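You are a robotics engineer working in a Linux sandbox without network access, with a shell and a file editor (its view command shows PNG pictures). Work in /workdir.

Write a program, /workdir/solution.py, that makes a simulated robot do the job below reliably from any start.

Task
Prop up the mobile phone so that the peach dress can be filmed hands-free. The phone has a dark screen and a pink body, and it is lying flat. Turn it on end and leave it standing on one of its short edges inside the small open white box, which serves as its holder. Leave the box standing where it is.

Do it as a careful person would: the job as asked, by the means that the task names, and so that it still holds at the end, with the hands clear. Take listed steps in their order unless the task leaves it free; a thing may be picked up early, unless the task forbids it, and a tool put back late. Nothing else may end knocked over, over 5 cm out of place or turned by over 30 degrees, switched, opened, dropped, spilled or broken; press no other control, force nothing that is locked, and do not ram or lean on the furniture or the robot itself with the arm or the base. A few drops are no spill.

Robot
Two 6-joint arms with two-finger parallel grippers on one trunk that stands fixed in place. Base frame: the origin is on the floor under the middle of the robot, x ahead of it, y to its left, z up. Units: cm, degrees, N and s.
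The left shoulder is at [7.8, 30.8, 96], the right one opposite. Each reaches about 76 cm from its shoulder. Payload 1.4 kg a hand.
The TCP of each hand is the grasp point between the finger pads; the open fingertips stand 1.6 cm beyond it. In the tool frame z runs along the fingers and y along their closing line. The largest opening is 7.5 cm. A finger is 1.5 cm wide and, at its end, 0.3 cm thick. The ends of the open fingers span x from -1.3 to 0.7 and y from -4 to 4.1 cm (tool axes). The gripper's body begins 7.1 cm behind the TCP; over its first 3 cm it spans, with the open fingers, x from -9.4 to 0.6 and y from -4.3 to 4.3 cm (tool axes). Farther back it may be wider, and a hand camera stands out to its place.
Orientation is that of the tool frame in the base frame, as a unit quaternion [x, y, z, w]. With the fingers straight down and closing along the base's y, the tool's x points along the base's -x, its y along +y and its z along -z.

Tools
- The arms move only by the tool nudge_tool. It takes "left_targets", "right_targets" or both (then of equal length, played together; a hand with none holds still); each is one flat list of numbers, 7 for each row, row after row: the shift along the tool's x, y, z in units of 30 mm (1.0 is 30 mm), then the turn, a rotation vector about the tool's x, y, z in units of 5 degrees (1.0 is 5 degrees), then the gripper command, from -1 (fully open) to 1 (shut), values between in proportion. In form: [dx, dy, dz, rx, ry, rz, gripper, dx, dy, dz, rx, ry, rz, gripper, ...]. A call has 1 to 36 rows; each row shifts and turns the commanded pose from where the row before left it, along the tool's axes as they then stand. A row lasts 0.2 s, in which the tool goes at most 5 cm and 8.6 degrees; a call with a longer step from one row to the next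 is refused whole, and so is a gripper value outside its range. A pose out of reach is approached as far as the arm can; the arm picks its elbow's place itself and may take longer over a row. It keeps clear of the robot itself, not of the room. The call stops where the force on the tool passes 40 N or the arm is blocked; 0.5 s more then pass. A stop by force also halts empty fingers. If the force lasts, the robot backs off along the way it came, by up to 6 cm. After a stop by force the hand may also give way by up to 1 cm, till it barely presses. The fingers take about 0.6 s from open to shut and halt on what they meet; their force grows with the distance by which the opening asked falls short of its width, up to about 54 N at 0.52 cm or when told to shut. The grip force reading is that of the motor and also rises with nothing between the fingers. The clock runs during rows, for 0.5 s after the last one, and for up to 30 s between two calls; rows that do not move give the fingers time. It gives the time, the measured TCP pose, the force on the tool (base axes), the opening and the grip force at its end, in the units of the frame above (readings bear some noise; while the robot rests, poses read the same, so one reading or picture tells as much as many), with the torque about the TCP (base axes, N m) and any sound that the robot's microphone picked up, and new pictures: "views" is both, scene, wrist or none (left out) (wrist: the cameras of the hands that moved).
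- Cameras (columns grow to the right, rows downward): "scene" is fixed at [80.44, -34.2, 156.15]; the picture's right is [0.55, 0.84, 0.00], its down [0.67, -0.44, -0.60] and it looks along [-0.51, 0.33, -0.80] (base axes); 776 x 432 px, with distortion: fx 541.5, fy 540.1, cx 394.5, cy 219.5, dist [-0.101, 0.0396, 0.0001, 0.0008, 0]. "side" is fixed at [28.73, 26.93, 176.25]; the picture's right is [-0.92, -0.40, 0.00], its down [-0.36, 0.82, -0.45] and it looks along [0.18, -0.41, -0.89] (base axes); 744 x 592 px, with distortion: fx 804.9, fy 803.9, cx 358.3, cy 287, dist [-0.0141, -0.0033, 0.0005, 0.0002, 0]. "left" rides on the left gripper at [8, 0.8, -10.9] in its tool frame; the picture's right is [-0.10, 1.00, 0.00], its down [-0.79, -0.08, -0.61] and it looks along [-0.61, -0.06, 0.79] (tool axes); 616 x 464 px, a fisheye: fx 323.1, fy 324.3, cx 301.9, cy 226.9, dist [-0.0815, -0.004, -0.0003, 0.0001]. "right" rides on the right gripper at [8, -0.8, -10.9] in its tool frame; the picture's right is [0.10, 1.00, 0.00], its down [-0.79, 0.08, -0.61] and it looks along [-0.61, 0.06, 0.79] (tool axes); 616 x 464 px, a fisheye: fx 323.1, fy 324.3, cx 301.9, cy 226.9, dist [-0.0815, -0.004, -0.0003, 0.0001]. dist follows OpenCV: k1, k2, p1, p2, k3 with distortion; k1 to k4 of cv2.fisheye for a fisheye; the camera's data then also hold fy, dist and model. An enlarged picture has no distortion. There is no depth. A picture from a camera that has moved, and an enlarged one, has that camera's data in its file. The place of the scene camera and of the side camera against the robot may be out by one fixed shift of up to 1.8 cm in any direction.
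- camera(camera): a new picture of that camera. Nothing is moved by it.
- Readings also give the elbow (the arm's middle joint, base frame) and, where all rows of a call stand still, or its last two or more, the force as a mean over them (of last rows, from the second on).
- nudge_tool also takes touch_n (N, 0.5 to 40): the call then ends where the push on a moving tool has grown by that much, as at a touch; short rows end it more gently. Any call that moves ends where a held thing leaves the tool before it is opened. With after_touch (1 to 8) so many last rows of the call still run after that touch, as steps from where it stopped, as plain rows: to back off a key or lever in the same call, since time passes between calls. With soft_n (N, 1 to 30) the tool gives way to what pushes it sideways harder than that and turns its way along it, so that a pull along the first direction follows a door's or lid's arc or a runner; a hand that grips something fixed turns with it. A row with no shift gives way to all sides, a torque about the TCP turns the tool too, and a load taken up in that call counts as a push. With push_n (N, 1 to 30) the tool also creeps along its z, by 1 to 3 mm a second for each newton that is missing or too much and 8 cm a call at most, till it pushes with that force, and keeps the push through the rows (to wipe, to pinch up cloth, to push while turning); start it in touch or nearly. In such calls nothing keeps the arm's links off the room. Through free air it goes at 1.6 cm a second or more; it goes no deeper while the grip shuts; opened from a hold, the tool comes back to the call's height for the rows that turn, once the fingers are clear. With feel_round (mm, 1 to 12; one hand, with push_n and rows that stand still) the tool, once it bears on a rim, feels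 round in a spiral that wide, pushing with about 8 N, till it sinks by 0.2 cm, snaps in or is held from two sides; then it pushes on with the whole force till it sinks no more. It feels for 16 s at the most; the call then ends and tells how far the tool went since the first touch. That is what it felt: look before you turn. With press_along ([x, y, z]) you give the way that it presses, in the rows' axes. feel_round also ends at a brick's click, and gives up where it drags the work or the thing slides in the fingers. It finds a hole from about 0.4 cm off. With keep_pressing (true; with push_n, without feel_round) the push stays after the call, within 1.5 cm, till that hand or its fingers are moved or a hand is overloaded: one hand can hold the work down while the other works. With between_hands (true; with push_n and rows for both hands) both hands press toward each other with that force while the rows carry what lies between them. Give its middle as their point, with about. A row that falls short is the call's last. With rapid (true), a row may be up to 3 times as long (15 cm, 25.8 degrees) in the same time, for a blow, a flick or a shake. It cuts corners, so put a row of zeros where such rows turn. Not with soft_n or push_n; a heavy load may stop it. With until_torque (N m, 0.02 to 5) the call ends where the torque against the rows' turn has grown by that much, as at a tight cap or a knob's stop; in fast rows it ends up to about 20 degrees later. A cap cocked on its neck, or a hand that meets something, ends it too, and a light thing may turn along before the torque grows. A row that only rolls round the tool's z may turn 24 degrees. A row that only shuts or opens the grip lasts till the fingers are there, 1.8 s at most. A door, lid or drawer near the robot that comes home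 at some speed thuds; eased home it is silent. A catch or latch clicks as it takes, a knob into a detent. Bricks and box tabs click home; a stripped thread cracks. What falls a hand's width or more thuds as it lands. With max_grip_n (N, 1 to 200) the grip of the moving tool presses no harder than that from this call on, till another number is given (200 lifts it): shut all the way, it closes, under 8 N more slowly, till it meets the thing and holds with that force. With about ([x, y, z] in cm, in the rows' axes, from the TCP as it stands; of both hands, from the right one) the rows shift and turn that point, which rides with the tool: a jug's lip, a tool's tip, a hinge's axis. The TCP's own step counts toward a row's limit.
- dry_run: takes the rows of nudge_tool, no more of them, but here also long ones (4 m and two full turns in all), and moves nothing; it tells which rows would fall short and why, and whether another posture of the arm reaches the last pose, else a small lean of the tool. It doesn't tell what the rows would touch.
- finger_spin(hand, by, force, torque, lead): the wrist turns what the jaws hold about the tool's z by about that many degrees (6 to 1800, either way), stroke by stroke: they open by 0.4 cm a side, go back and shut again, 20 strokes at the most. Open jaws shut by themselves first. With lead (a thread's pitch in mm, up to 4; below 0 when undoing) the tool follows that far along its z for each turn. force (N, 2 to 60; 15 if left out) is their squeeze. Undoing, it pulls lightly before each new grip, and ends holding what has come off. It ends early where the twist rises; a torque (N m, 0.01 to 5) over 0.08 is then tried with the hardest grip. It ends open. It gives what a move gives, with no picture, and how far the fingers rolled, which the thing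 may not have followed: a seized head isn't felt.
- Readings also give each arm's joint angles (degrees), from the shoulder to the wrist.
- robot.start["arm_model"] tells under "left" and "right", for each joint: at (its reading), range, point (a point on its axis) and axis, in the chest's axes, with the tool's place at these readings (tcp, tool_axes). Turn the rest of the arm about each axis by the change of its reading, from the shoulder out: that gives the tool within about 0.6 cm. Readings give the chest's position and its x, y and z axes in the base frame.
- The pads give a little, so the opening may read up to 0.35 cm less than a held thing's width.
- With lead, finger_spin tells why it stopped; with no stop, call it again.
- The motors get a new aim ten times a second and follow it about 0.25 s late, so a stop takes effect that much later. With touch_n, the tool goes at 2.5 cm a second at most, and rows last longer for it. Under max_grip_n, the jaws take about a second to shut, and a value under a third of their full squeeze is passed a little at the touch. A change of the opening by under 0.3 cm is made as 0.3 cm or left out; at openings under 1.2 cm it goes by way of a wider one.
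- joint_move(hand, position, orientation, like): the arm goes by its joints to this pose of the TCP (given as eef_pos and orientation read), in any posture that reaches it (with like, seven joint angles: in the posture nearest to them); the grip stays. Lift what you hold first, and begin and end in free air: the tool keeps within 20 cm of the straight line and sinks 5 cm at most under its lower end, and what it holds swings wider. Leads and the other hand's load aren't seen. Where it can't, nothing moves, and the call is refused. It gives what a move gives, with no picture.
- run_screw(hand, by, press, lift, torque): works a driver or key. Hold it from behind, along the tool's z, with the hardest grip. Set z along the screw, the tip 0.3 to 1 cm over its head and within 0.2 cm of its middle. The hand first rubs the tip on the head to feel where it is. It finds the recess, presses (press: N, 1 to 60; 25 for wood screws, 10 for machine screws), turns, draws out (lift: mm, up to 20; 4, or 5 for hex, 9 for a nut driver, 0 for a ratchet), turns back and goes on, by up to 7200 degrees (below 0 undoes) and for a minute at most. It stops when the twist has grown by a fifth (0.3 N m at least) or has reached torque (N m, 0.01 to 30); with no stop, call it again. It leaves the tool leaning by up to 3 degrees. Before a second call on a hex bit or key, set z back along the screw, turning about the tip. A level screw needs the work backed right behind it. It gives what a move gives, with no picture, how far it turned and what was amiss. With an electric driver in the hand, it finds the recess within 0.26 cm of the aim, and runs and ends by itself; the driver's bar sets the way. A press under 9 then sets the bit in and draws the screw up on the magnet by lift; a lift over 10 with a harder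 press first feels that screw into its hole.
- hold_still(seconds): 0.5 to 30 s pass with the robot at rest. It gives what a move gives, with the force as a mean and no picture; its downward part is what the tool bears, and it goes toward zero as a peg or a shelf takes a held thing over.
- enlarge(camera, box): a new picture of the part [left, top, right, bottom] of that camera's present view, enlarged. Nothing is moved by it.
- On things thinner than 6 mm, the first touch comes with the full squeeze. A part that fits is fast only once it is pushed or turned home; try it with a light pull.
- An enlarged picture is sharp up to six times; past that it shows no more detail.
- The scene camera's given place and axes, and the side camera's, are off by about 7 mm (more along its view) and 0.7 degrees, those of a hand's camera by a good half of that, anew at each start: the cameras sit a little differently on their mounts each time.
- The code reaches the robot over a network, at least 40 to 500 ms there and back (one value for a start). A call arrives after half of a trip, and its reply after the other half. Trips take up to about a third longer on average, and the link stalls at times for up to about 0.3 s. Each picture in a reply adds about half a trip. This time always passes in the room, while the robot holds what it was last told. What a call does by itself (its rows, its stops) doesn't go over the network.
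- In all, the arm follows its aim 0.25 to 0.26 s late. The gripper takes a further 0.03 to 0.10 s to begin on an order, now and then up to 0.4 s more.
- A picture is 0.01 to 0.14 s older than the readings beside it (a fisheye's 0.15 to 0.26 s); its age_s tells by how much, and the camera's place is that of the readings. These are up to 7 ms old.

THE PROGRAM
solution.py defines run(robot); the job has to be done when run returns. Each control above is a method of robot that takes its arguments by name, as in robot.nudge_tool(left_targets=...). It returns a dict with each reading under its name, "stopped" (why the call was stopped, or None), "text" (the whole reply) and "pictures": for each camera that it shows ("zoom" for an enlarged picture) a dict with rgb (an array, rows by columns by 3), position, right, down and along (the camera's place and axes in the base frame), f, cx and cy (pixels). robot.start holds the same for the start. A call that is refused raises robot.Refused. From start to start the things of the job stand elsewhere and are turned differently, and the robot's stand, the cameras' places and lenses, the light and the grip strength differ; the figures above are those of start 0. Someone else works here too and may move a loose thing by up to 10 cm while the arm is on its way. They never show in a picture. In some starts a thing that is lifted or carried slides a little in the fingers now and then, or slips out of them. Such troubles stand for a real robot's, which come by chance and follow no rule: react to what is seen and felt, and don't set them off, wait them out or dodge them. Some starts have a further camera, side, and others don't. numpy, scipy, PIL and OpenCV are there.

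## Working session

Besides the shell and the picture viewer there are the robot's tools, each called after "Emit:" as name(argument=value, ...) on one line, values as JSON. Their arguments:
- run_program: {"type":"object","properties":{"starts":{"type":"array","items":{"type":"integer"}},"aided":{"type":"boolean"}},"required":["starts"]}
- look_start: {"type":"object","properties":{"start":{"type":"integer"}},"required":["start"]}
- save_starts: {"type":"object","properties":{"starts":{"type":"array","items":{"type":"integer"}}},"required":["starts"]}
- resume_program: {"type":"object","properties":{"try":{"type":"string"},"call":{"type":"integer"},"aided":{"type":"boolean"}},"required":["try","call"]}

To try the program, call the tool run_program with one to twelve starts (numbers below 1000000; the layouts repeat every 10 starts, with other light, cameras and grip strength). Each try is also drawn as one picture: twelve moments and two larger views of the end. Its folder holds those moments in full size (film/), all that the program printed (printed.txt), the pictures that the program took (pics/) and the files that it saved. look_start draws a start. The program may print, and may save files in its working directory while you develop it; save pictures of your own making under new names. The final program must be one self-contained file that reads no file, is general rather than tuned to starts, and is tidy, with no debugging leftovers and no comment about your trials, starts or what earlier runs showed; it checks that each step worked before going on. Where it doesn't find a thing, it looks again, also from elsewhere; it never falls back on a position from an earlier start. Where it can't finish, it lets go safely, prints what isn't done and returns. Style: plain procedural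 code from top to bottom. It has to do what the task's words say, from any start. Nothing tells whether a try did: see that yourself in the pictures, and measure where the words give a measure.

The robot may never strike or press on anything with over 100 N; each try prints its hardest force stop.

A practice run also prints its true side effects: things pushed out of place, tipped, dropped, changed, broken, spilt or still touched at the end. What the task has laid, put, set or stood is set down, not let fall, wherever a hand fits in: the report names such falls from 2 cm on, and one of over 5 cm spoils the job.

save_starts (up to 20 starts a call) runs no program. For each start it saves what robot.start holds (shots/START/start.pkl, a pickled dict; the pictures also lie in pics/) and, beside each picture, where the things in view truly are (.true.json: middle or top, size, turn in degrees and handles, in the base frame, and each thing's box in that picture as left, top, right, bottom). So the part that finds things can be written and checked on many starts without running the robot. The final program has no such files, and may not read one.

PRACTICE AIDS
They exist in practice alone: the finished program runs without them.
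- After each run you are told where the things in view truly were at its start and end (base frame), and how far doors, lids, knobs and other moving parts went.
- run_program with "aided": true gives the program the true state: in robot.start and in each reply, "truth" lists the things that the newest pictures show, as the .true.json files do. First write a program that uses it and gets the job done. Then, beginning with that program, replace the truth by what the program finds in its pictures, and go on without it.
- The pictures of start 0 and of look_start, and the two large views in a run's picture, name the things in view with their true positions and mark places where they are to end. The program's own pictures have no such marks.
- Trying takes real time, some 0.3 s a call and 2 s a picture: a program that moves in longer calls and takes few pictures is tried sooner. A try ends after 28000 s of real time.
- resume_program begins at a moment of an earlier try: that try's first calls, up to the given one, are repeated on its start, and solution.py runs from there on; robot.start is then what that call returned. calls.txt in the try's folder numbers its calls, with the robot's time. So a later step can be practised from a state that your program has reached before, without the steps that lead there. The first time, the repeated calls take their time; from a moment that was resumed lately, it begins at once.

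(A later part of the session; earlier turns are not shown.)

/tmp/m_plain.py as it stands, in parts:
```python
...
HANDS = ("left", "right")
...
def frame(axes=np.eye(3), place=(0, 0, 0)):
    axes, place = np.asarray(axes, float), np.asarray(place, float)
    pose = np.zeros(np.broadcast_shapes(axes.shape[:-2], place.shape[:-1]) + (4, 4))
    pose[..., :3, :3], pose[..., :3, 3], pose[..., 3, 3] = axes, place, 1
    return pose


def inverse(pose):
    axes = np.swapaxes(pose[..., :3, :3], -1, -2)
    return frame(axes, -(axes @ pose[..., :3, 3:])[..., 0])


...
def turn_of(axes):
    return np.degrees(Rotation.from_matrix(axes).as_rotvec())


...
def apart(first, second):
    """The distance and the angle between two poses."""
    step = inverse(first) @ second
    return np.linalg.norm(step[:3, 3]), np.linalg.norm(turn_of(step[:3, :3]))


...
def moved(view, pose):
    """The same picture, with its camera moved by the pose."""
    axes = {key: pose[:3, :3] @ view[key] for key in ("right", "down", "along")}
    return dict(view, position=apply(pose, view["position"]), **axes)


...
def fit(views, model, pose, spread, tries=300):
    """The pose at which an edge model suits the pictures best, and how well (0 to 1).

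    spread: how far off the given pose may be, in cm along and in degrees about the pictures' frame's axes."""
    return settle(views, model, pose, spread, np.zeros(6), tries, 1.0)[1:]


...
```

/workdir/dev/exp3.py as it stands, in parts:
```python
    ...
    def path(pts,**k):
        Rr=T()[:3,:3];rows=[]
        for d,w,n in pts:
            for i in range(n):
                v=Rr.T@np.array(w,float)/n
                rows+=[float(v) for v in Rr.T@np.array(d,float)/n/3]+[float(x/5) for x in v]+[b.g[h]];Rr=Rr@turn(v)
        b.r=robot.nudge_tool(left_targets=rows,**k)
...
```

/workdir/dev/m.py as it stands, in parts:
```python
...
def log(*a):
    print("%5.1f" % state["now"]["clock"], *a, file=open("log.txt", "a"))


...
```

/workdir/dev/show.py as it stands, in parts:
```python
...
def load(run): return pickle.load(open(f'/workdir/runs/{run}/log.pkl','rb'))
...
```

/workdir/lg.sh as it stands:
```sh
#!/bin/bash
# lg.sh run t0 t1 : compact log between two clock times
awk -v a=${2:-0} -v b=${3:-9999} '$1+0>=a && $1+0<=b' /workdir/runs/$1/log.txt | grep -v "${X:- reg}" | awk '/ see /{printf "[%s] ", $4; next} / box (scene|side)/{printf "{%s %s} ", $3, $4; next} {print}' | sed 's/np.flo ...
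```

```bash
cd /workdir; X=' reg\|still\| rel\|mount' W=130 ./lg.sh 032_start44 14 57 | cut -c1-130 | sed 's/spare//; s/along//'; grep " see " runs/032_start44/log.txt | awk '$1>40 && $1<58' | cut -c1-90;  X=' reg\|still\| rel\|mount\|tips' W=130 ./lg.sh 032_start64 30 110 | cut -c1-130
```

```text
 14.1 travel left 0.0 0 0 29
[0.44] 20.9 plan [-1. 0. 0.] [ 0.72 0. -0.69]
 20.9 roll ((1.5154109595630727), np.int64(15))
 20.9 tips [2.81 5.06 7.97]  -8.79  34 [-5.2, -0.8, -1.2]
[0.43] 27.1 tips [0.92 1.47 3.95]  -0.26  25 [0.4, 0.5, 1.1]
[0.33] 30.4 tips [ 1.37 -1.72 0.56]  -0.03  26 [-3.3, 1.2, 0.8]
[0.31] 33.1 tips [ 0.48 -2.09 0.15]  0.21  20 [-7.1, 1.1, -0.5]
[0.32] 35.6 tips [-0.02 -1.95 0.26]  0.31  16 [-7.5, 0.7, 0.5]
[0.31] 38.0 tips [ 0.14 -2.96 -0.69]  0.29  16 [-3.6, 0.2, 1.4]
[0.26] 40.5 tips [ 0.12 -3.21 -1.18]  0.30  14 [-5.6, -0.4, 1.1]
 43.0 shut 7.19
 46.2 TRUE phone [56.9, 12.0, 88.0] -89.0 8
 46.2 TRUE glasses case [58.6, 11.3, 81.0] -89.0 0
{scene 0.77} {side 0.76} [0.49] 46.2 meeting -0.1 [58.07 8.8 98.23] -60.0 1.0
 46.2 travel left -0.6 6 0 44
 54.8 stopped left stopped in row 13 (left hand): the held thing left the tool; the commanded pose is now the measured one
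 56.1 FAILED the phone could not be passed to the other hand
 56.1 travel left 0.0 0 0 23
 40.5 see left 0.26 [ 0.1  -0.07  0.07] [-0.69 -0.2   0.89]
 46.2 see left 0.49 [ 0.39  0.12 -1.75] [  4.36 -14.33  -0.74]
[0.31] 33.1 TRUE phone [59.4, 11.0, 84.6] -89.0 0
 33.1 TRUE glasses case [59.4, 11.0, 81.0] -89.0 0
[0.29] 34.5 shut 7.2
 37.6 TRUE phone [56.4, 12.5, 88.2] -88.0 4
 37.6 TRUE glasses case [58.4, 11.5, 81.0] -89.0 0
{scene 0.77} {side 0.74} [0.55] 37.6 meeting -0.4 [56.39 5.82 98.17] -60.0 1.0
 37.6 travel left -0.6 6 0 43
 50.7 TRUE phone [54.8, 7.1, 100.0] 62.0 69
[0.58] 50.7 peeks [(2.9, 28, 0), (1.9, 20, 0), (1.5, -28, 0)]
 50.7 travel right -0.8 0 12 35
[0.11] [0.59] 58.6 peeks [(2.4, 28, 0), (1.5, 20, 0), (1.4, -28, 20)]
 58.6 travel right -0.3 6 0 4
[0.08] [0.60] 62.7 peeks [(2.2, 28, 0), (1.4, 20, 20), (1.4, -28, 20)]
 62.7 travel right -0.9 15 0 15
 68.8 TRUE phone [54.5, 6.6, 99.7] 63.0 69
[0.13] [0.62] 68.8 peeks [(1.4, 20, 20), (1.4, -28, 20), (1.3, 28, 0)]
 68.8 travel right 0.9 0 0 4
[0.13] 71.9 FAILED the phone could not be passed to the other hand
 71.9 travel right 0.0 0 0 25
{scene 0.76} {side 0.74} [0.61] 79.2 meeting 1.2 [57.15 9.28 98.16] -60.0 1.0
 79.2 travel left -0.3 3 0 7
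 84.5 TRUE phone [54.3, 12.4, 100.4] 71.0 73
[0.59] 84.5 peeks [(2.9, 28, 0), (2.5, 20, 0), (1.9, -28, 0)]
 84.5 travel right -0.4 0 12 39
[0.08] [0.60] 93.9 peeks [(2.9, 28, 0), (2.5, 20, 0), (1.9, -28, 0)]
 93.9 travel right 0.8 0 0 4
[0.09] [0.60] 97.6 peeks [(2.9, 28, 0), (2.5, 20, 0), (1.9, -28, 0)]
 97.6 travel right 1.0 0 6 14
[0.29] [0.60] 103.3 peeks [(2.9, 28, 0), (2.5, 20, 0), (2.4, 28, -20)]
103.3 travel right 3.3 0 6 14
[0.26] 
```

```bash
cd /workdir/dev; python3 - <<'E'
from show import *
for run,a,b in (('032_start44',39,57),('032_start64',33,104)):
    L=load(run)
    print([(e['n'],e['cam'][0],round(e['clock'])) for e in L if e['cam'] in HANDS and a<e['clock']<b and e.get('fits')])
E
grep " see " ../runs/032_start64/log.txt | awk '$1>33 && $1<125' | cut -c1-80
```

```text
[(13, 'l', 40), (18, 'l', 46)]
[(12, 'l', 33), (17, 'l', 38), (18, 'l', 51), (20, 'r', 59), (21, 'l', 59), (23, 'r', 63), (24, 'l', 63), (26, 'r', 69), (27, 'l', 69), (29, 'r', 72), (34, 'l', 79), (35, 'l', 84), (37, 'r', 94), (38, 'l', 94), (40, 'r', 98), (41, 'l', 98), (43, 'r', 103), (44, 'l', 103)]
 33.1 see left 0.29 [ 0.05 -0.39  0.19] [-0.07  0.1   1.04]
 37.6 see left 0.55 [ 0.32 -0.09 -1.99] [ -0.46 -16.34   1.53]
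 50.7 see left 0.58 [-0.19  0.19 -2.26] [  3.82 -11.09  -4.45]
 58.6 see right 0.11 [ 0.37  0.41 -2.28] [ -1.58 -13.76   3.64]
 58.6 see left 0.59 [-0.01  0.12  0.01] [ 0.03  0.01 -1.47]
 62.7 see right 0.08 [ 2.01 -0.94 -4.06] [-1.81 -5.25 -2.17]
 62.7 see left 0.60 [0.   0.04 0.01] [ 0.02  0.05 -0.43]
 68.8 see right 0.13 [0.06 0.05 1.  ] [-1.44 -2.4  -2.6 ]
 68.8 see left 0.62 [-0.38  0.21 -0.38] [ 0.5  -1.57 -0.17]
 71.9 see right 0.13 [0.65 0.05 2.08] [-2.51 -2.42 -0.22]
 79.2 see left 0.61 [-0.09  0.1   0.  ] [ 0.02  0.08 -0.31]
 84.5 see left 0.59 [-0.03 -0.12  0.01] [-0.05  0.06  0.71]
 93.9 see right 0.08 [ 0.7  -1.19 -1.78] [ 3.93 -1.83 -0.37]
 93.9 see left 0.60 [ 0.1  -0.09  0.02] [0.   0.03 0.14]
 97.6 see right 0.09 [3.5  0.4  2.52] [-0.47 -0.11  2.52]
 97.6 see left 0.60 [ 0.01 -0.01  0.  ] [0.   0.01 0.04]
103.3 see right 0.29 [4.24 0.15 3.51] [ 5.58 16.42  8.18]
103.3 see left 0.60 [-0.02  0.03  0.01] [ 0.01  0.05 -0.13]
108.3 see right 0.26 [ 1.08 -0.12  0.84] [  1.06  14.92 -14.57]
113.1 see right 0.48 [ 0.04  0.08 -0.04] [ 0.24 -2.55  0.15]
116.0 see right 0.54 [-0.73  0.37  0.37] [ 2.08  0.63 -0.29]
118.3 see right 0.47 [-0.43 -0.01 -0.03] [ 2.57 -0.31 -1.19]
```

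```bash
cd /workdir/dev; python3 show.py 4 320 032_start44:13,18 032_start64:12,17,18,20,37,43
```

```text
(no output)
```

View /workdir/v.png

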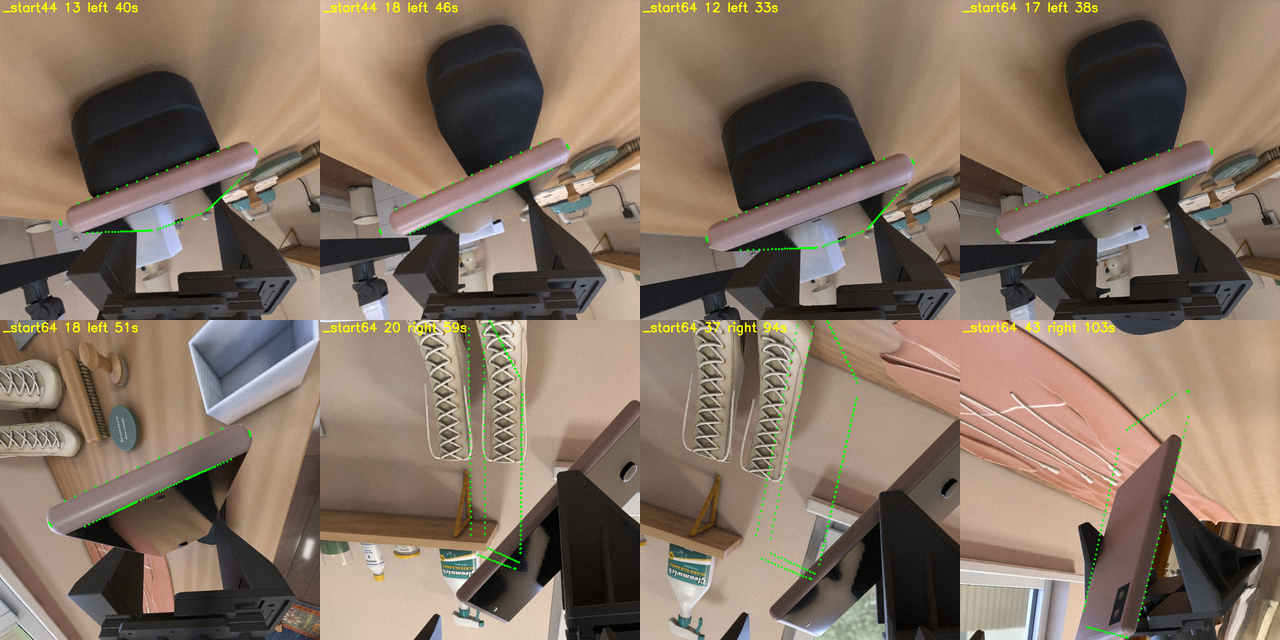

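```bash
cd /workdir/dev; cat > offheld.py <<'E'
from show import *
import glob,os
for d in sorted(glob.glob('/workdir/runs/02[1-8]_*')+glob.glob('/workdir/runs/03[02]_*')):
    if not os.path.exists(d+'/log.pkl'): continue
    run=os.path.basename(d);L=load(run);seen=0;last=None
    for e in L:
        c=e['cam']
        if c in HANDS and e['grasps'][c] is not None and e.get('fits') and 'guess' in e['fits'][0] and 'rel' not in e['fits'][0] and abs(e['grasps'][c][2,2])>0.5:
            f=e['fits'][0];g=f['guess']
            if last==e['clock']: continue
            last=e['clock']
            v=dict(e['pic']);v['rgb']=v['rgb']*e['gains'];view=moved(v,inverse(g))
            old=inverse(g)@f['pose']
            ch,q=fit([view],phone_edges,frame(),[.45]*3+[6]*3)
            big=apart(frame(),old)
            if apart(ch,old)[0]>0.3 or apart(ch,old)[1]>2.5 or q<0.27 or big[0]>0.8 or big[1]>8:
                print(run,e['n'],'tilt %.0f'%np.degrees(np.arcsin(e['grasps'][c][0,2])),'old',old[:3,3].round(1),turn_of(old[:3,:3]).round(),'new %.2f'%q,ch[:3,3].round(1),turn_of(ch[:3,:3]).round())
E
python3 offheld.py 2>&1 | sed 's/  */ /g'
```

```text
022_start0 241 tilt -46 old [ 0.1 0.1 -1.5] [ 1. -12. -1.] new 0.28 [-0. 0. 0.] [0. 0. 0.]
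022_start13 18 tilt -47 old [ 0.2 -0.1 -1.7] [ -0. -14. 1.] new 0.33 [ 0. 0. -0.] [ 0. 0. -0.]
022_start14 18 tilt -46 old [ 0.1 -0.1 -1.2] [ 0. -10. -0.] new 0.51 [ 0.1 -0.1 -1.2] [ 0. -10. -1.]
022_start16 20 tilt -51 old [ 0.4 -0.2 -0.4] [ 3. -3. -0.] new 0.52 [-0. 0. -0.4] [ 3. -2. -0.]
022_start4 18 tilt -47 old [ 0.1 -0. -1.2] [ 0. -10. -1.] new 0.53 [ 0.1 -0. -1.2] [ 0. -10. -1.]
023_start0 17 tilt -43 old [ 0.1 0. -1.3] [ -0. -11. -0.] new 0.54 [ 0.1 0. -1.3] [ -0. -11. -0.]
023_start0 18 tilt -54 old [ 0.3 -0.1 0.8] [0. 3. 0.] new 0.53 [ 0.3 -0.1 0.8] [ 0. 3. -0.]
023_start24 18 tilt -44 old [ 0.1 0. -1.5] [ 0. -13. -0.] new 0.27 [ 0. -0. 0.] [ 0. -0. -0.]
023_start26 17 tilt -44 old [ 0.1 -0.2 -1.4] [ -0. -12. 1.] new 0.32 [-0. -0.1 0. ] [-0. -0. 0.]
023_start8 18 tilt -43 old [ 0.5 -0. -1.5] [ -0. -14. 1.] new 0.32 [ 0. -0.1 -0. ] [ 0. -0. 0.]
025_start24 18 tilt -44 old [ 0.1 0. -1.4] [ 0. -11. -0.] new 0.27 [ 0. 0. -0.] [ 0. -0. 0.]
025_start26 17 tilt -44 old [ 0.2 -0.1 -1.5] [ 0. -12. 1.] new 0.31 [ 0. -0.1 0. ] [ 0. -0. 0.]
025_start44 18 tilt -45 old [ 0.1 -0.1 -1.3] [ 0. -11. 1.] new 0.28 [ 0. -0. 0.] [0. 0. 0.]
027_start2 18 tilt 38 old [ 0. -0.2 -0.5] [ 9. -1. 0.] new 0.34 [ 0. -0.2 -0.5] [ 9. -1. 0.]
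028_start57 18 tilt -10 old [-0. -0.2 -1. ] [-2. 1. 0.] new 0.46 [-0. -0.2 -1. ] [-2. 1. 0.]
030_start64 16 tilt -44 old [ 0.1 -0. -0.2] [11. 5. -3.] new 0.38 [ 0.1 -0. -0.2] [11. 5. -3.]
032_start44 18 tilt -45 old [ 0.4 0.1 -1.8] [ 4. -14. -1.] new 0.27 [-0.1 -0.2 -0.2] [ 5. -0. -1.]
032_start64 17 tilt -44 old [ 0.3 -0.1 -2. ] [ -0. -16. 2.] new 0.27 [ 0. 0. -0.] [ 0. -0. -0.]
```

```bash
cd /workdir; ls; cat build.sh; wc -l src/*.py; cat src/a_geometry.py src/b_arm.py
```

```text
__pycache__
brief.sh
build.sh
dev
final.py
force.sh
lg.sh
m_scene0.png
m_scene1.png
m_side0.png
m_side1.png
mkexp.sh
mksab.sh
pics
runs
shots
solution.py
src
start0
summ.py
v.png
#!/bin/bash
cd /workdir/src
cat [a-g]_*.py > /tmp/m_plain.py
grep -v '#D$' /tmp/m_plain.py > /workdir/final.py
cat /tmp/m_plain.py z_debug.py > /workdir/dev/m.py
if [ "$1" = final ]; then cp /workdir/final.py /workdir/solution.py; else cp /workdir/dev/m.py /workdir/solution.py; fi
python3 -m py_compile /workdir/solution.py /workdir/final.py && wc -l /workdir/final.py
  105 src/a_geometry.py
  103 src/b_arm.py
  191 src/c_plan.py
  231 src/d_vision.py
   94 src/e_motion.py
  220 src/f_look.py
  311 src/g_task.py
   48 src/z_debug.py
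 1303 total
"""Stand the phone on its bottom edge in the white box.

One hand takes the phone by its width, the other takes it over by its faces at the camera end and
lowers it into the box. Poses are 4 x 4 frames in cm. The phone's x points to its camera end and its z out
of the screen; the box's x runs along its short side and its z up.
"""
import itertools

import cv2
import numpy as np
from scipy.ndimage import gaussian_filter1d
from scipy.spatial.transform import Rotation
from scipy.special import expit

X, Y, Z = np.eye(3)
HANDS = ("left", "right")
OTHER = {"left": "right", "right": "left"}

# Half sizes of the things, and heights in the room.
PHONE = np.array([7.4, 3.65, 0.5])
SCREEN = np.array([6.99, 3.29, 0.55])
BOX = np.array([3.1, 4.6, 4.85])
WALL = 0.3
INSIDE = 2 * BOX[2] - WALL
TABLE = 80.0
REST = 4.1
CLUTTER = TABLE + 8.0
HOVER = INSIDE + 3

# The arms: link lengths, joint ranges and the jaws' full opening.
UPPER_ARM, FOREARM, WRIST = 26.4, 25.22, 7.37
WRIST_TO_TCP = np.array([4.43, 0, 16.69])
ELBOW_STRAIGHT = np.radians(13.75)
JOINT_MIN = np.array([-148, -88, 2, -88, 2, -118.0])
JOINT_MAX = np.array([173, 118, 175, 88, 178, 118.0])
OPEN, AJAR = 7.5, 5.0
EYE, GAZE = np.array([8, 0, -10.9]), np.array([-0.61, 0, 0.79])

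# What the planner chooses from: where along the phone and how tilted to grip it, and how to stand it in the box.
ALONGS = (-3, -1, 1, 4.8)
TILTS = (0, -10, 10, -20, 20, -30, 30, -38, 38, -44, 44)
FACINGS = (0, -12, 12, 180, 168, 192)
LEANS = (-4, 4, -9, 9, -15, 15)

SETBACKS = 16

state = {}


# ---------------------------------------------------------------- geometry

def unit(v):
    return v / np.maximum(np.linalg.norm(v, axis=-1, keepdims=True), 1e-9)


def frame(axes=np.eye(3), place=(0, 0, 0)):
    axes, place = np.asarray(axes, float), np.asarray(place, float)
    pose = np.zeros(np.broadcast_shapes(axes.shape[:-2], place.shape[:-1]) + (4, 4))
    pose[..., :3, :3], pose[..., :3, 3], pose[..., 3, 3] = axes, place, 1
    return pose


def inverse(pose):
    axes = np.swapaxes(pose[..., :3, :3], -1, -2)
    return frame(axes, -(axes @ pose[..., :3, 3:])[..., 0])


def apply(pose, points):
    points = np.asarray(points, float)
    if points.ndim == 1:
        return pose[..., :3, :3] @ points + pose[..., :3, 3]
    return points @ np.swapaxes(pose[..., :3, :3], -1, -2) + pose[..., None, :3, 3]


def turn(degrees):
    return Rotation.from_rotvec(np.radians(degrees)).as_matrix()


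def turn_of(axes):
    return np.degrees(Rotation.from_matrix(axes).as_rotvec())


def shifted(pose, shift):
    return frame(place=shift) @ pose


def nudged(pose, step):
    """The pose shifted by the step's first half and turned on the spot by its second."""
    return frame(turn(step[3:]) @ pose[:3, :3], pose[:3, 3] + step[:3])


def apart(first, second):
    """The distance and the angle between two poses."""
    step = inverse(first) @ second
    return np.linalg.norm(step[:3, 3]), np.linalg.norm(turn_of(step[:3, :3]))


def angle_between(a, b):
    return np.degrees(np.arccos(np.clip(unit(a) @ unit(b), -1, 1)))


def heading(direction):
    return np.degrees(np.arctan2(direction[1], direction[0]))


# ---------------------------------------------------------------- the arms' model

def shoulder(hand):
    return np.array([6.0, 30.0 if hand == "left" else -30.0, 96.0])


def inward(hand, poses):
    """The level direction from these poses toward the hand's shoulder."""
    return unit((shoulder(hand) - poses[..., :3, 3]) * [1, 1, 0])


def joints(hand, pose):
    """Joint angles for tool poses, and the degrees to spare before a limit (below 0: out of reach)."""
    side = np.sign(shoulder(hand)[1])
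    wrist = apply(pose, -WRIST_TO_TCP) - shoulder(hand)
    out = unit(wrist * [1, 1, 0])
    x, y, z = (pose[..., :3, k] for k in range(3))
    pitch = np.arctan2((z * out).sum(-1), z[..., 2]) % (2 * np.pi)
    swing = np.arcsin(np.clip((z * np.cross(Z, out)).sum(-1), -1, 1))
    hinge = np.sin(pitch)[..., None] * Z - np.cos(pitch)[..., None] * out
    roll = np.arctan2((y * hinge).sum(-1), -(x * hinge).sum(-1))
    u = (wrist * out).sum(-1) - 2.0 - WRIST * np.sin(pitch)
    v = wrist[..., 2] - WRIST * np.cos(pitch)
    span = np.hypot(u, v)
    bend = np.arccos(np.clip((span ** 2 - UPPER_ARM ** 2 - FOREARM ** 2) / (2 * UPPER_ARM * FOREARM), -1, 1))
    lift = np.arctan2(u, v) - np.arctan2(FOREARM * np.sin(bend), UPPER_ARM + FOREARM * np.cos(bend))
    elbow = bend + ELBOW_STRAIGHT
    angles = np.degrees(np.stack([-side * np.arctan2(out[..., 1], out[..., 0]), lift, elbow,
                                  pitch - lift - elbow, np.pi / 2 + side * swing, -side * roll], -1))
    spare = np.minimum(angles - JOINT_MIN, JOINT_MAX - angles).min(-1)
    return angles, np.minimum(spare, 5 * (UPPER_ARM + FOREARM - span))


def links(hand, angles):
    """The tool pose for joint angles, and points along the arm from the elbow to the wrist's motor."""
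    side = np.sign(shoulder(hand)[1])
    base, lift, elbow, flex, swing, roll = np.radians(np.moveaxis(angles, -1, 0))[..., None]
    out = np.cos(base) * X - side * np.sin(base) * Y
    upper, fore, along, hinge = (np.sin(a) * out + np.cos(a) * Z for a in (
        lift, lift + elbow - ELBOW_STRAIGHT, lift + elbow + flex, lift + elbow + flex - np.pi / 2))
    start = shoulder(hand) + 2.0 * out + UPPER_ARM * upper
    wrist = start + FOREARM * fore + WRIST * along
    z = np.sin(swing) * along - side * np.cos(swing) * np.cross(Z, out)
    y = -side * np.sin(roll) * hinge - np.cos(roll) * np.cross(z, hinge)
    axes = np.stack([np.cross(y, z), y, z], -1)
    points = [start + k * FOREARM * fore for k in (0, 0.35, 0.7, 1)] + [wrist, wrist + 6 * hinge]
    return frame(axes, wrist + axes @ WRIST_TO_TCP), np.stack(points, -2)


def hand_balls(opening):
    """Balls (x, y, z, radius) that cover a hand above its fingertips, in the tool frame."""
    half = opening / 2
    side = [(-2, half + 1, -5, 2.4), (-7.5, half + 1.3, -6.8, 1.6), (-2, 2, -9.3, 2.7), (-7, 2, -9.3, 2.7)]
    middle = [(-4.4, 0, -13, 3.5), (8.5, 0, -11.5, 1.8), (3.5, 0, -12.5, 1.2)]
    return np.array(side + [(x, -y, z, r) for x, y, z, r in side] + middle)


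def arm_balls(hand, pose, opening=OPEN):
    """Centres and radii of balls that cover an arm at these tool poses."""
    balls = hand_balls(opening)
    points = links(hand, joints(hand, pose)[0])[1]
    return np.concatenate([apply(pose, balls[:, :3]), points], -2), np.r_[balls[:, 3], np.full(6, 4.2)]


def gripping_balls(grasp):
    """Balls that cover a hand and its fingers, in the frame of the phone that it holds by its width."""
    finger = [(-0.2, 0.2, 0.9, 0.8), (-0.8, 0.4, -0.5, 1.3), (-1.6, 0.7, -2.4, 2), (-5, 1, -4.8, 1.8)]
    fingers = [(x, side * (y + OPEN / 2), z, r) for x, y, z, r in finger for side in (1, -1)]
    balls = np.vstack([hand_balls(OPEN), fingers])
    return apply(grasp, balls[:, :3]), balls[:, 3]


def phone_balls(poses):
    """Balls that cover a carried phone, which hangs lower than the arm reads it."""
    points = np.array(list(itertools.product((-1, 0, 1), (-1, 1), (0,)))) * PHONE
    return apply(poses, points) - 1.5 * Z, np.full(6, 2.0)


def gap(first, second):
    distance = np.linalg.norm(first[0][..., :, None, :] - second[0][..., None, :, :], axis=-1)
    return (distance - first[1][:, None] - second[1]).min((-1, -2))


def hidden(eye, points, balls):
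    """Which points the balls hide from the eye."""
    centres, sight = balls[0] - eye, points - eye
    share = np.clip(centres @ sight.T / (sight ** 2).sum(1), 0, 1)
    return (np.linalg.norm(share[..., None] * sight - centres[:, None], axis=2) < balls[1][:, None]).any(0)


def room(balls, floor):
    """How far the balls keep off the box, off the robot's chest and above the given height."""
    centres, radii = balls
    to_box = np.linalg.norm(np.maximum(np.abs(apply(inverse(state["box"]), centres)) - BOX, 0), axis=-1)
    to_chest = np.maximum(centres[..., 0] - 14, centres[..., 2] - 100)
    return (np.min([to_box, to_chest, centres[..., 2] - floor], 0) - radii).min(-1)


def ease(hand, poses, floor):
    """The lesser of the reach and the room (cm) to spare; 3 and more is comfortable."""
    return np.minimum(joints(hand, poses)[1] / 3, room(arm_balls(hand, poses), floor))
```

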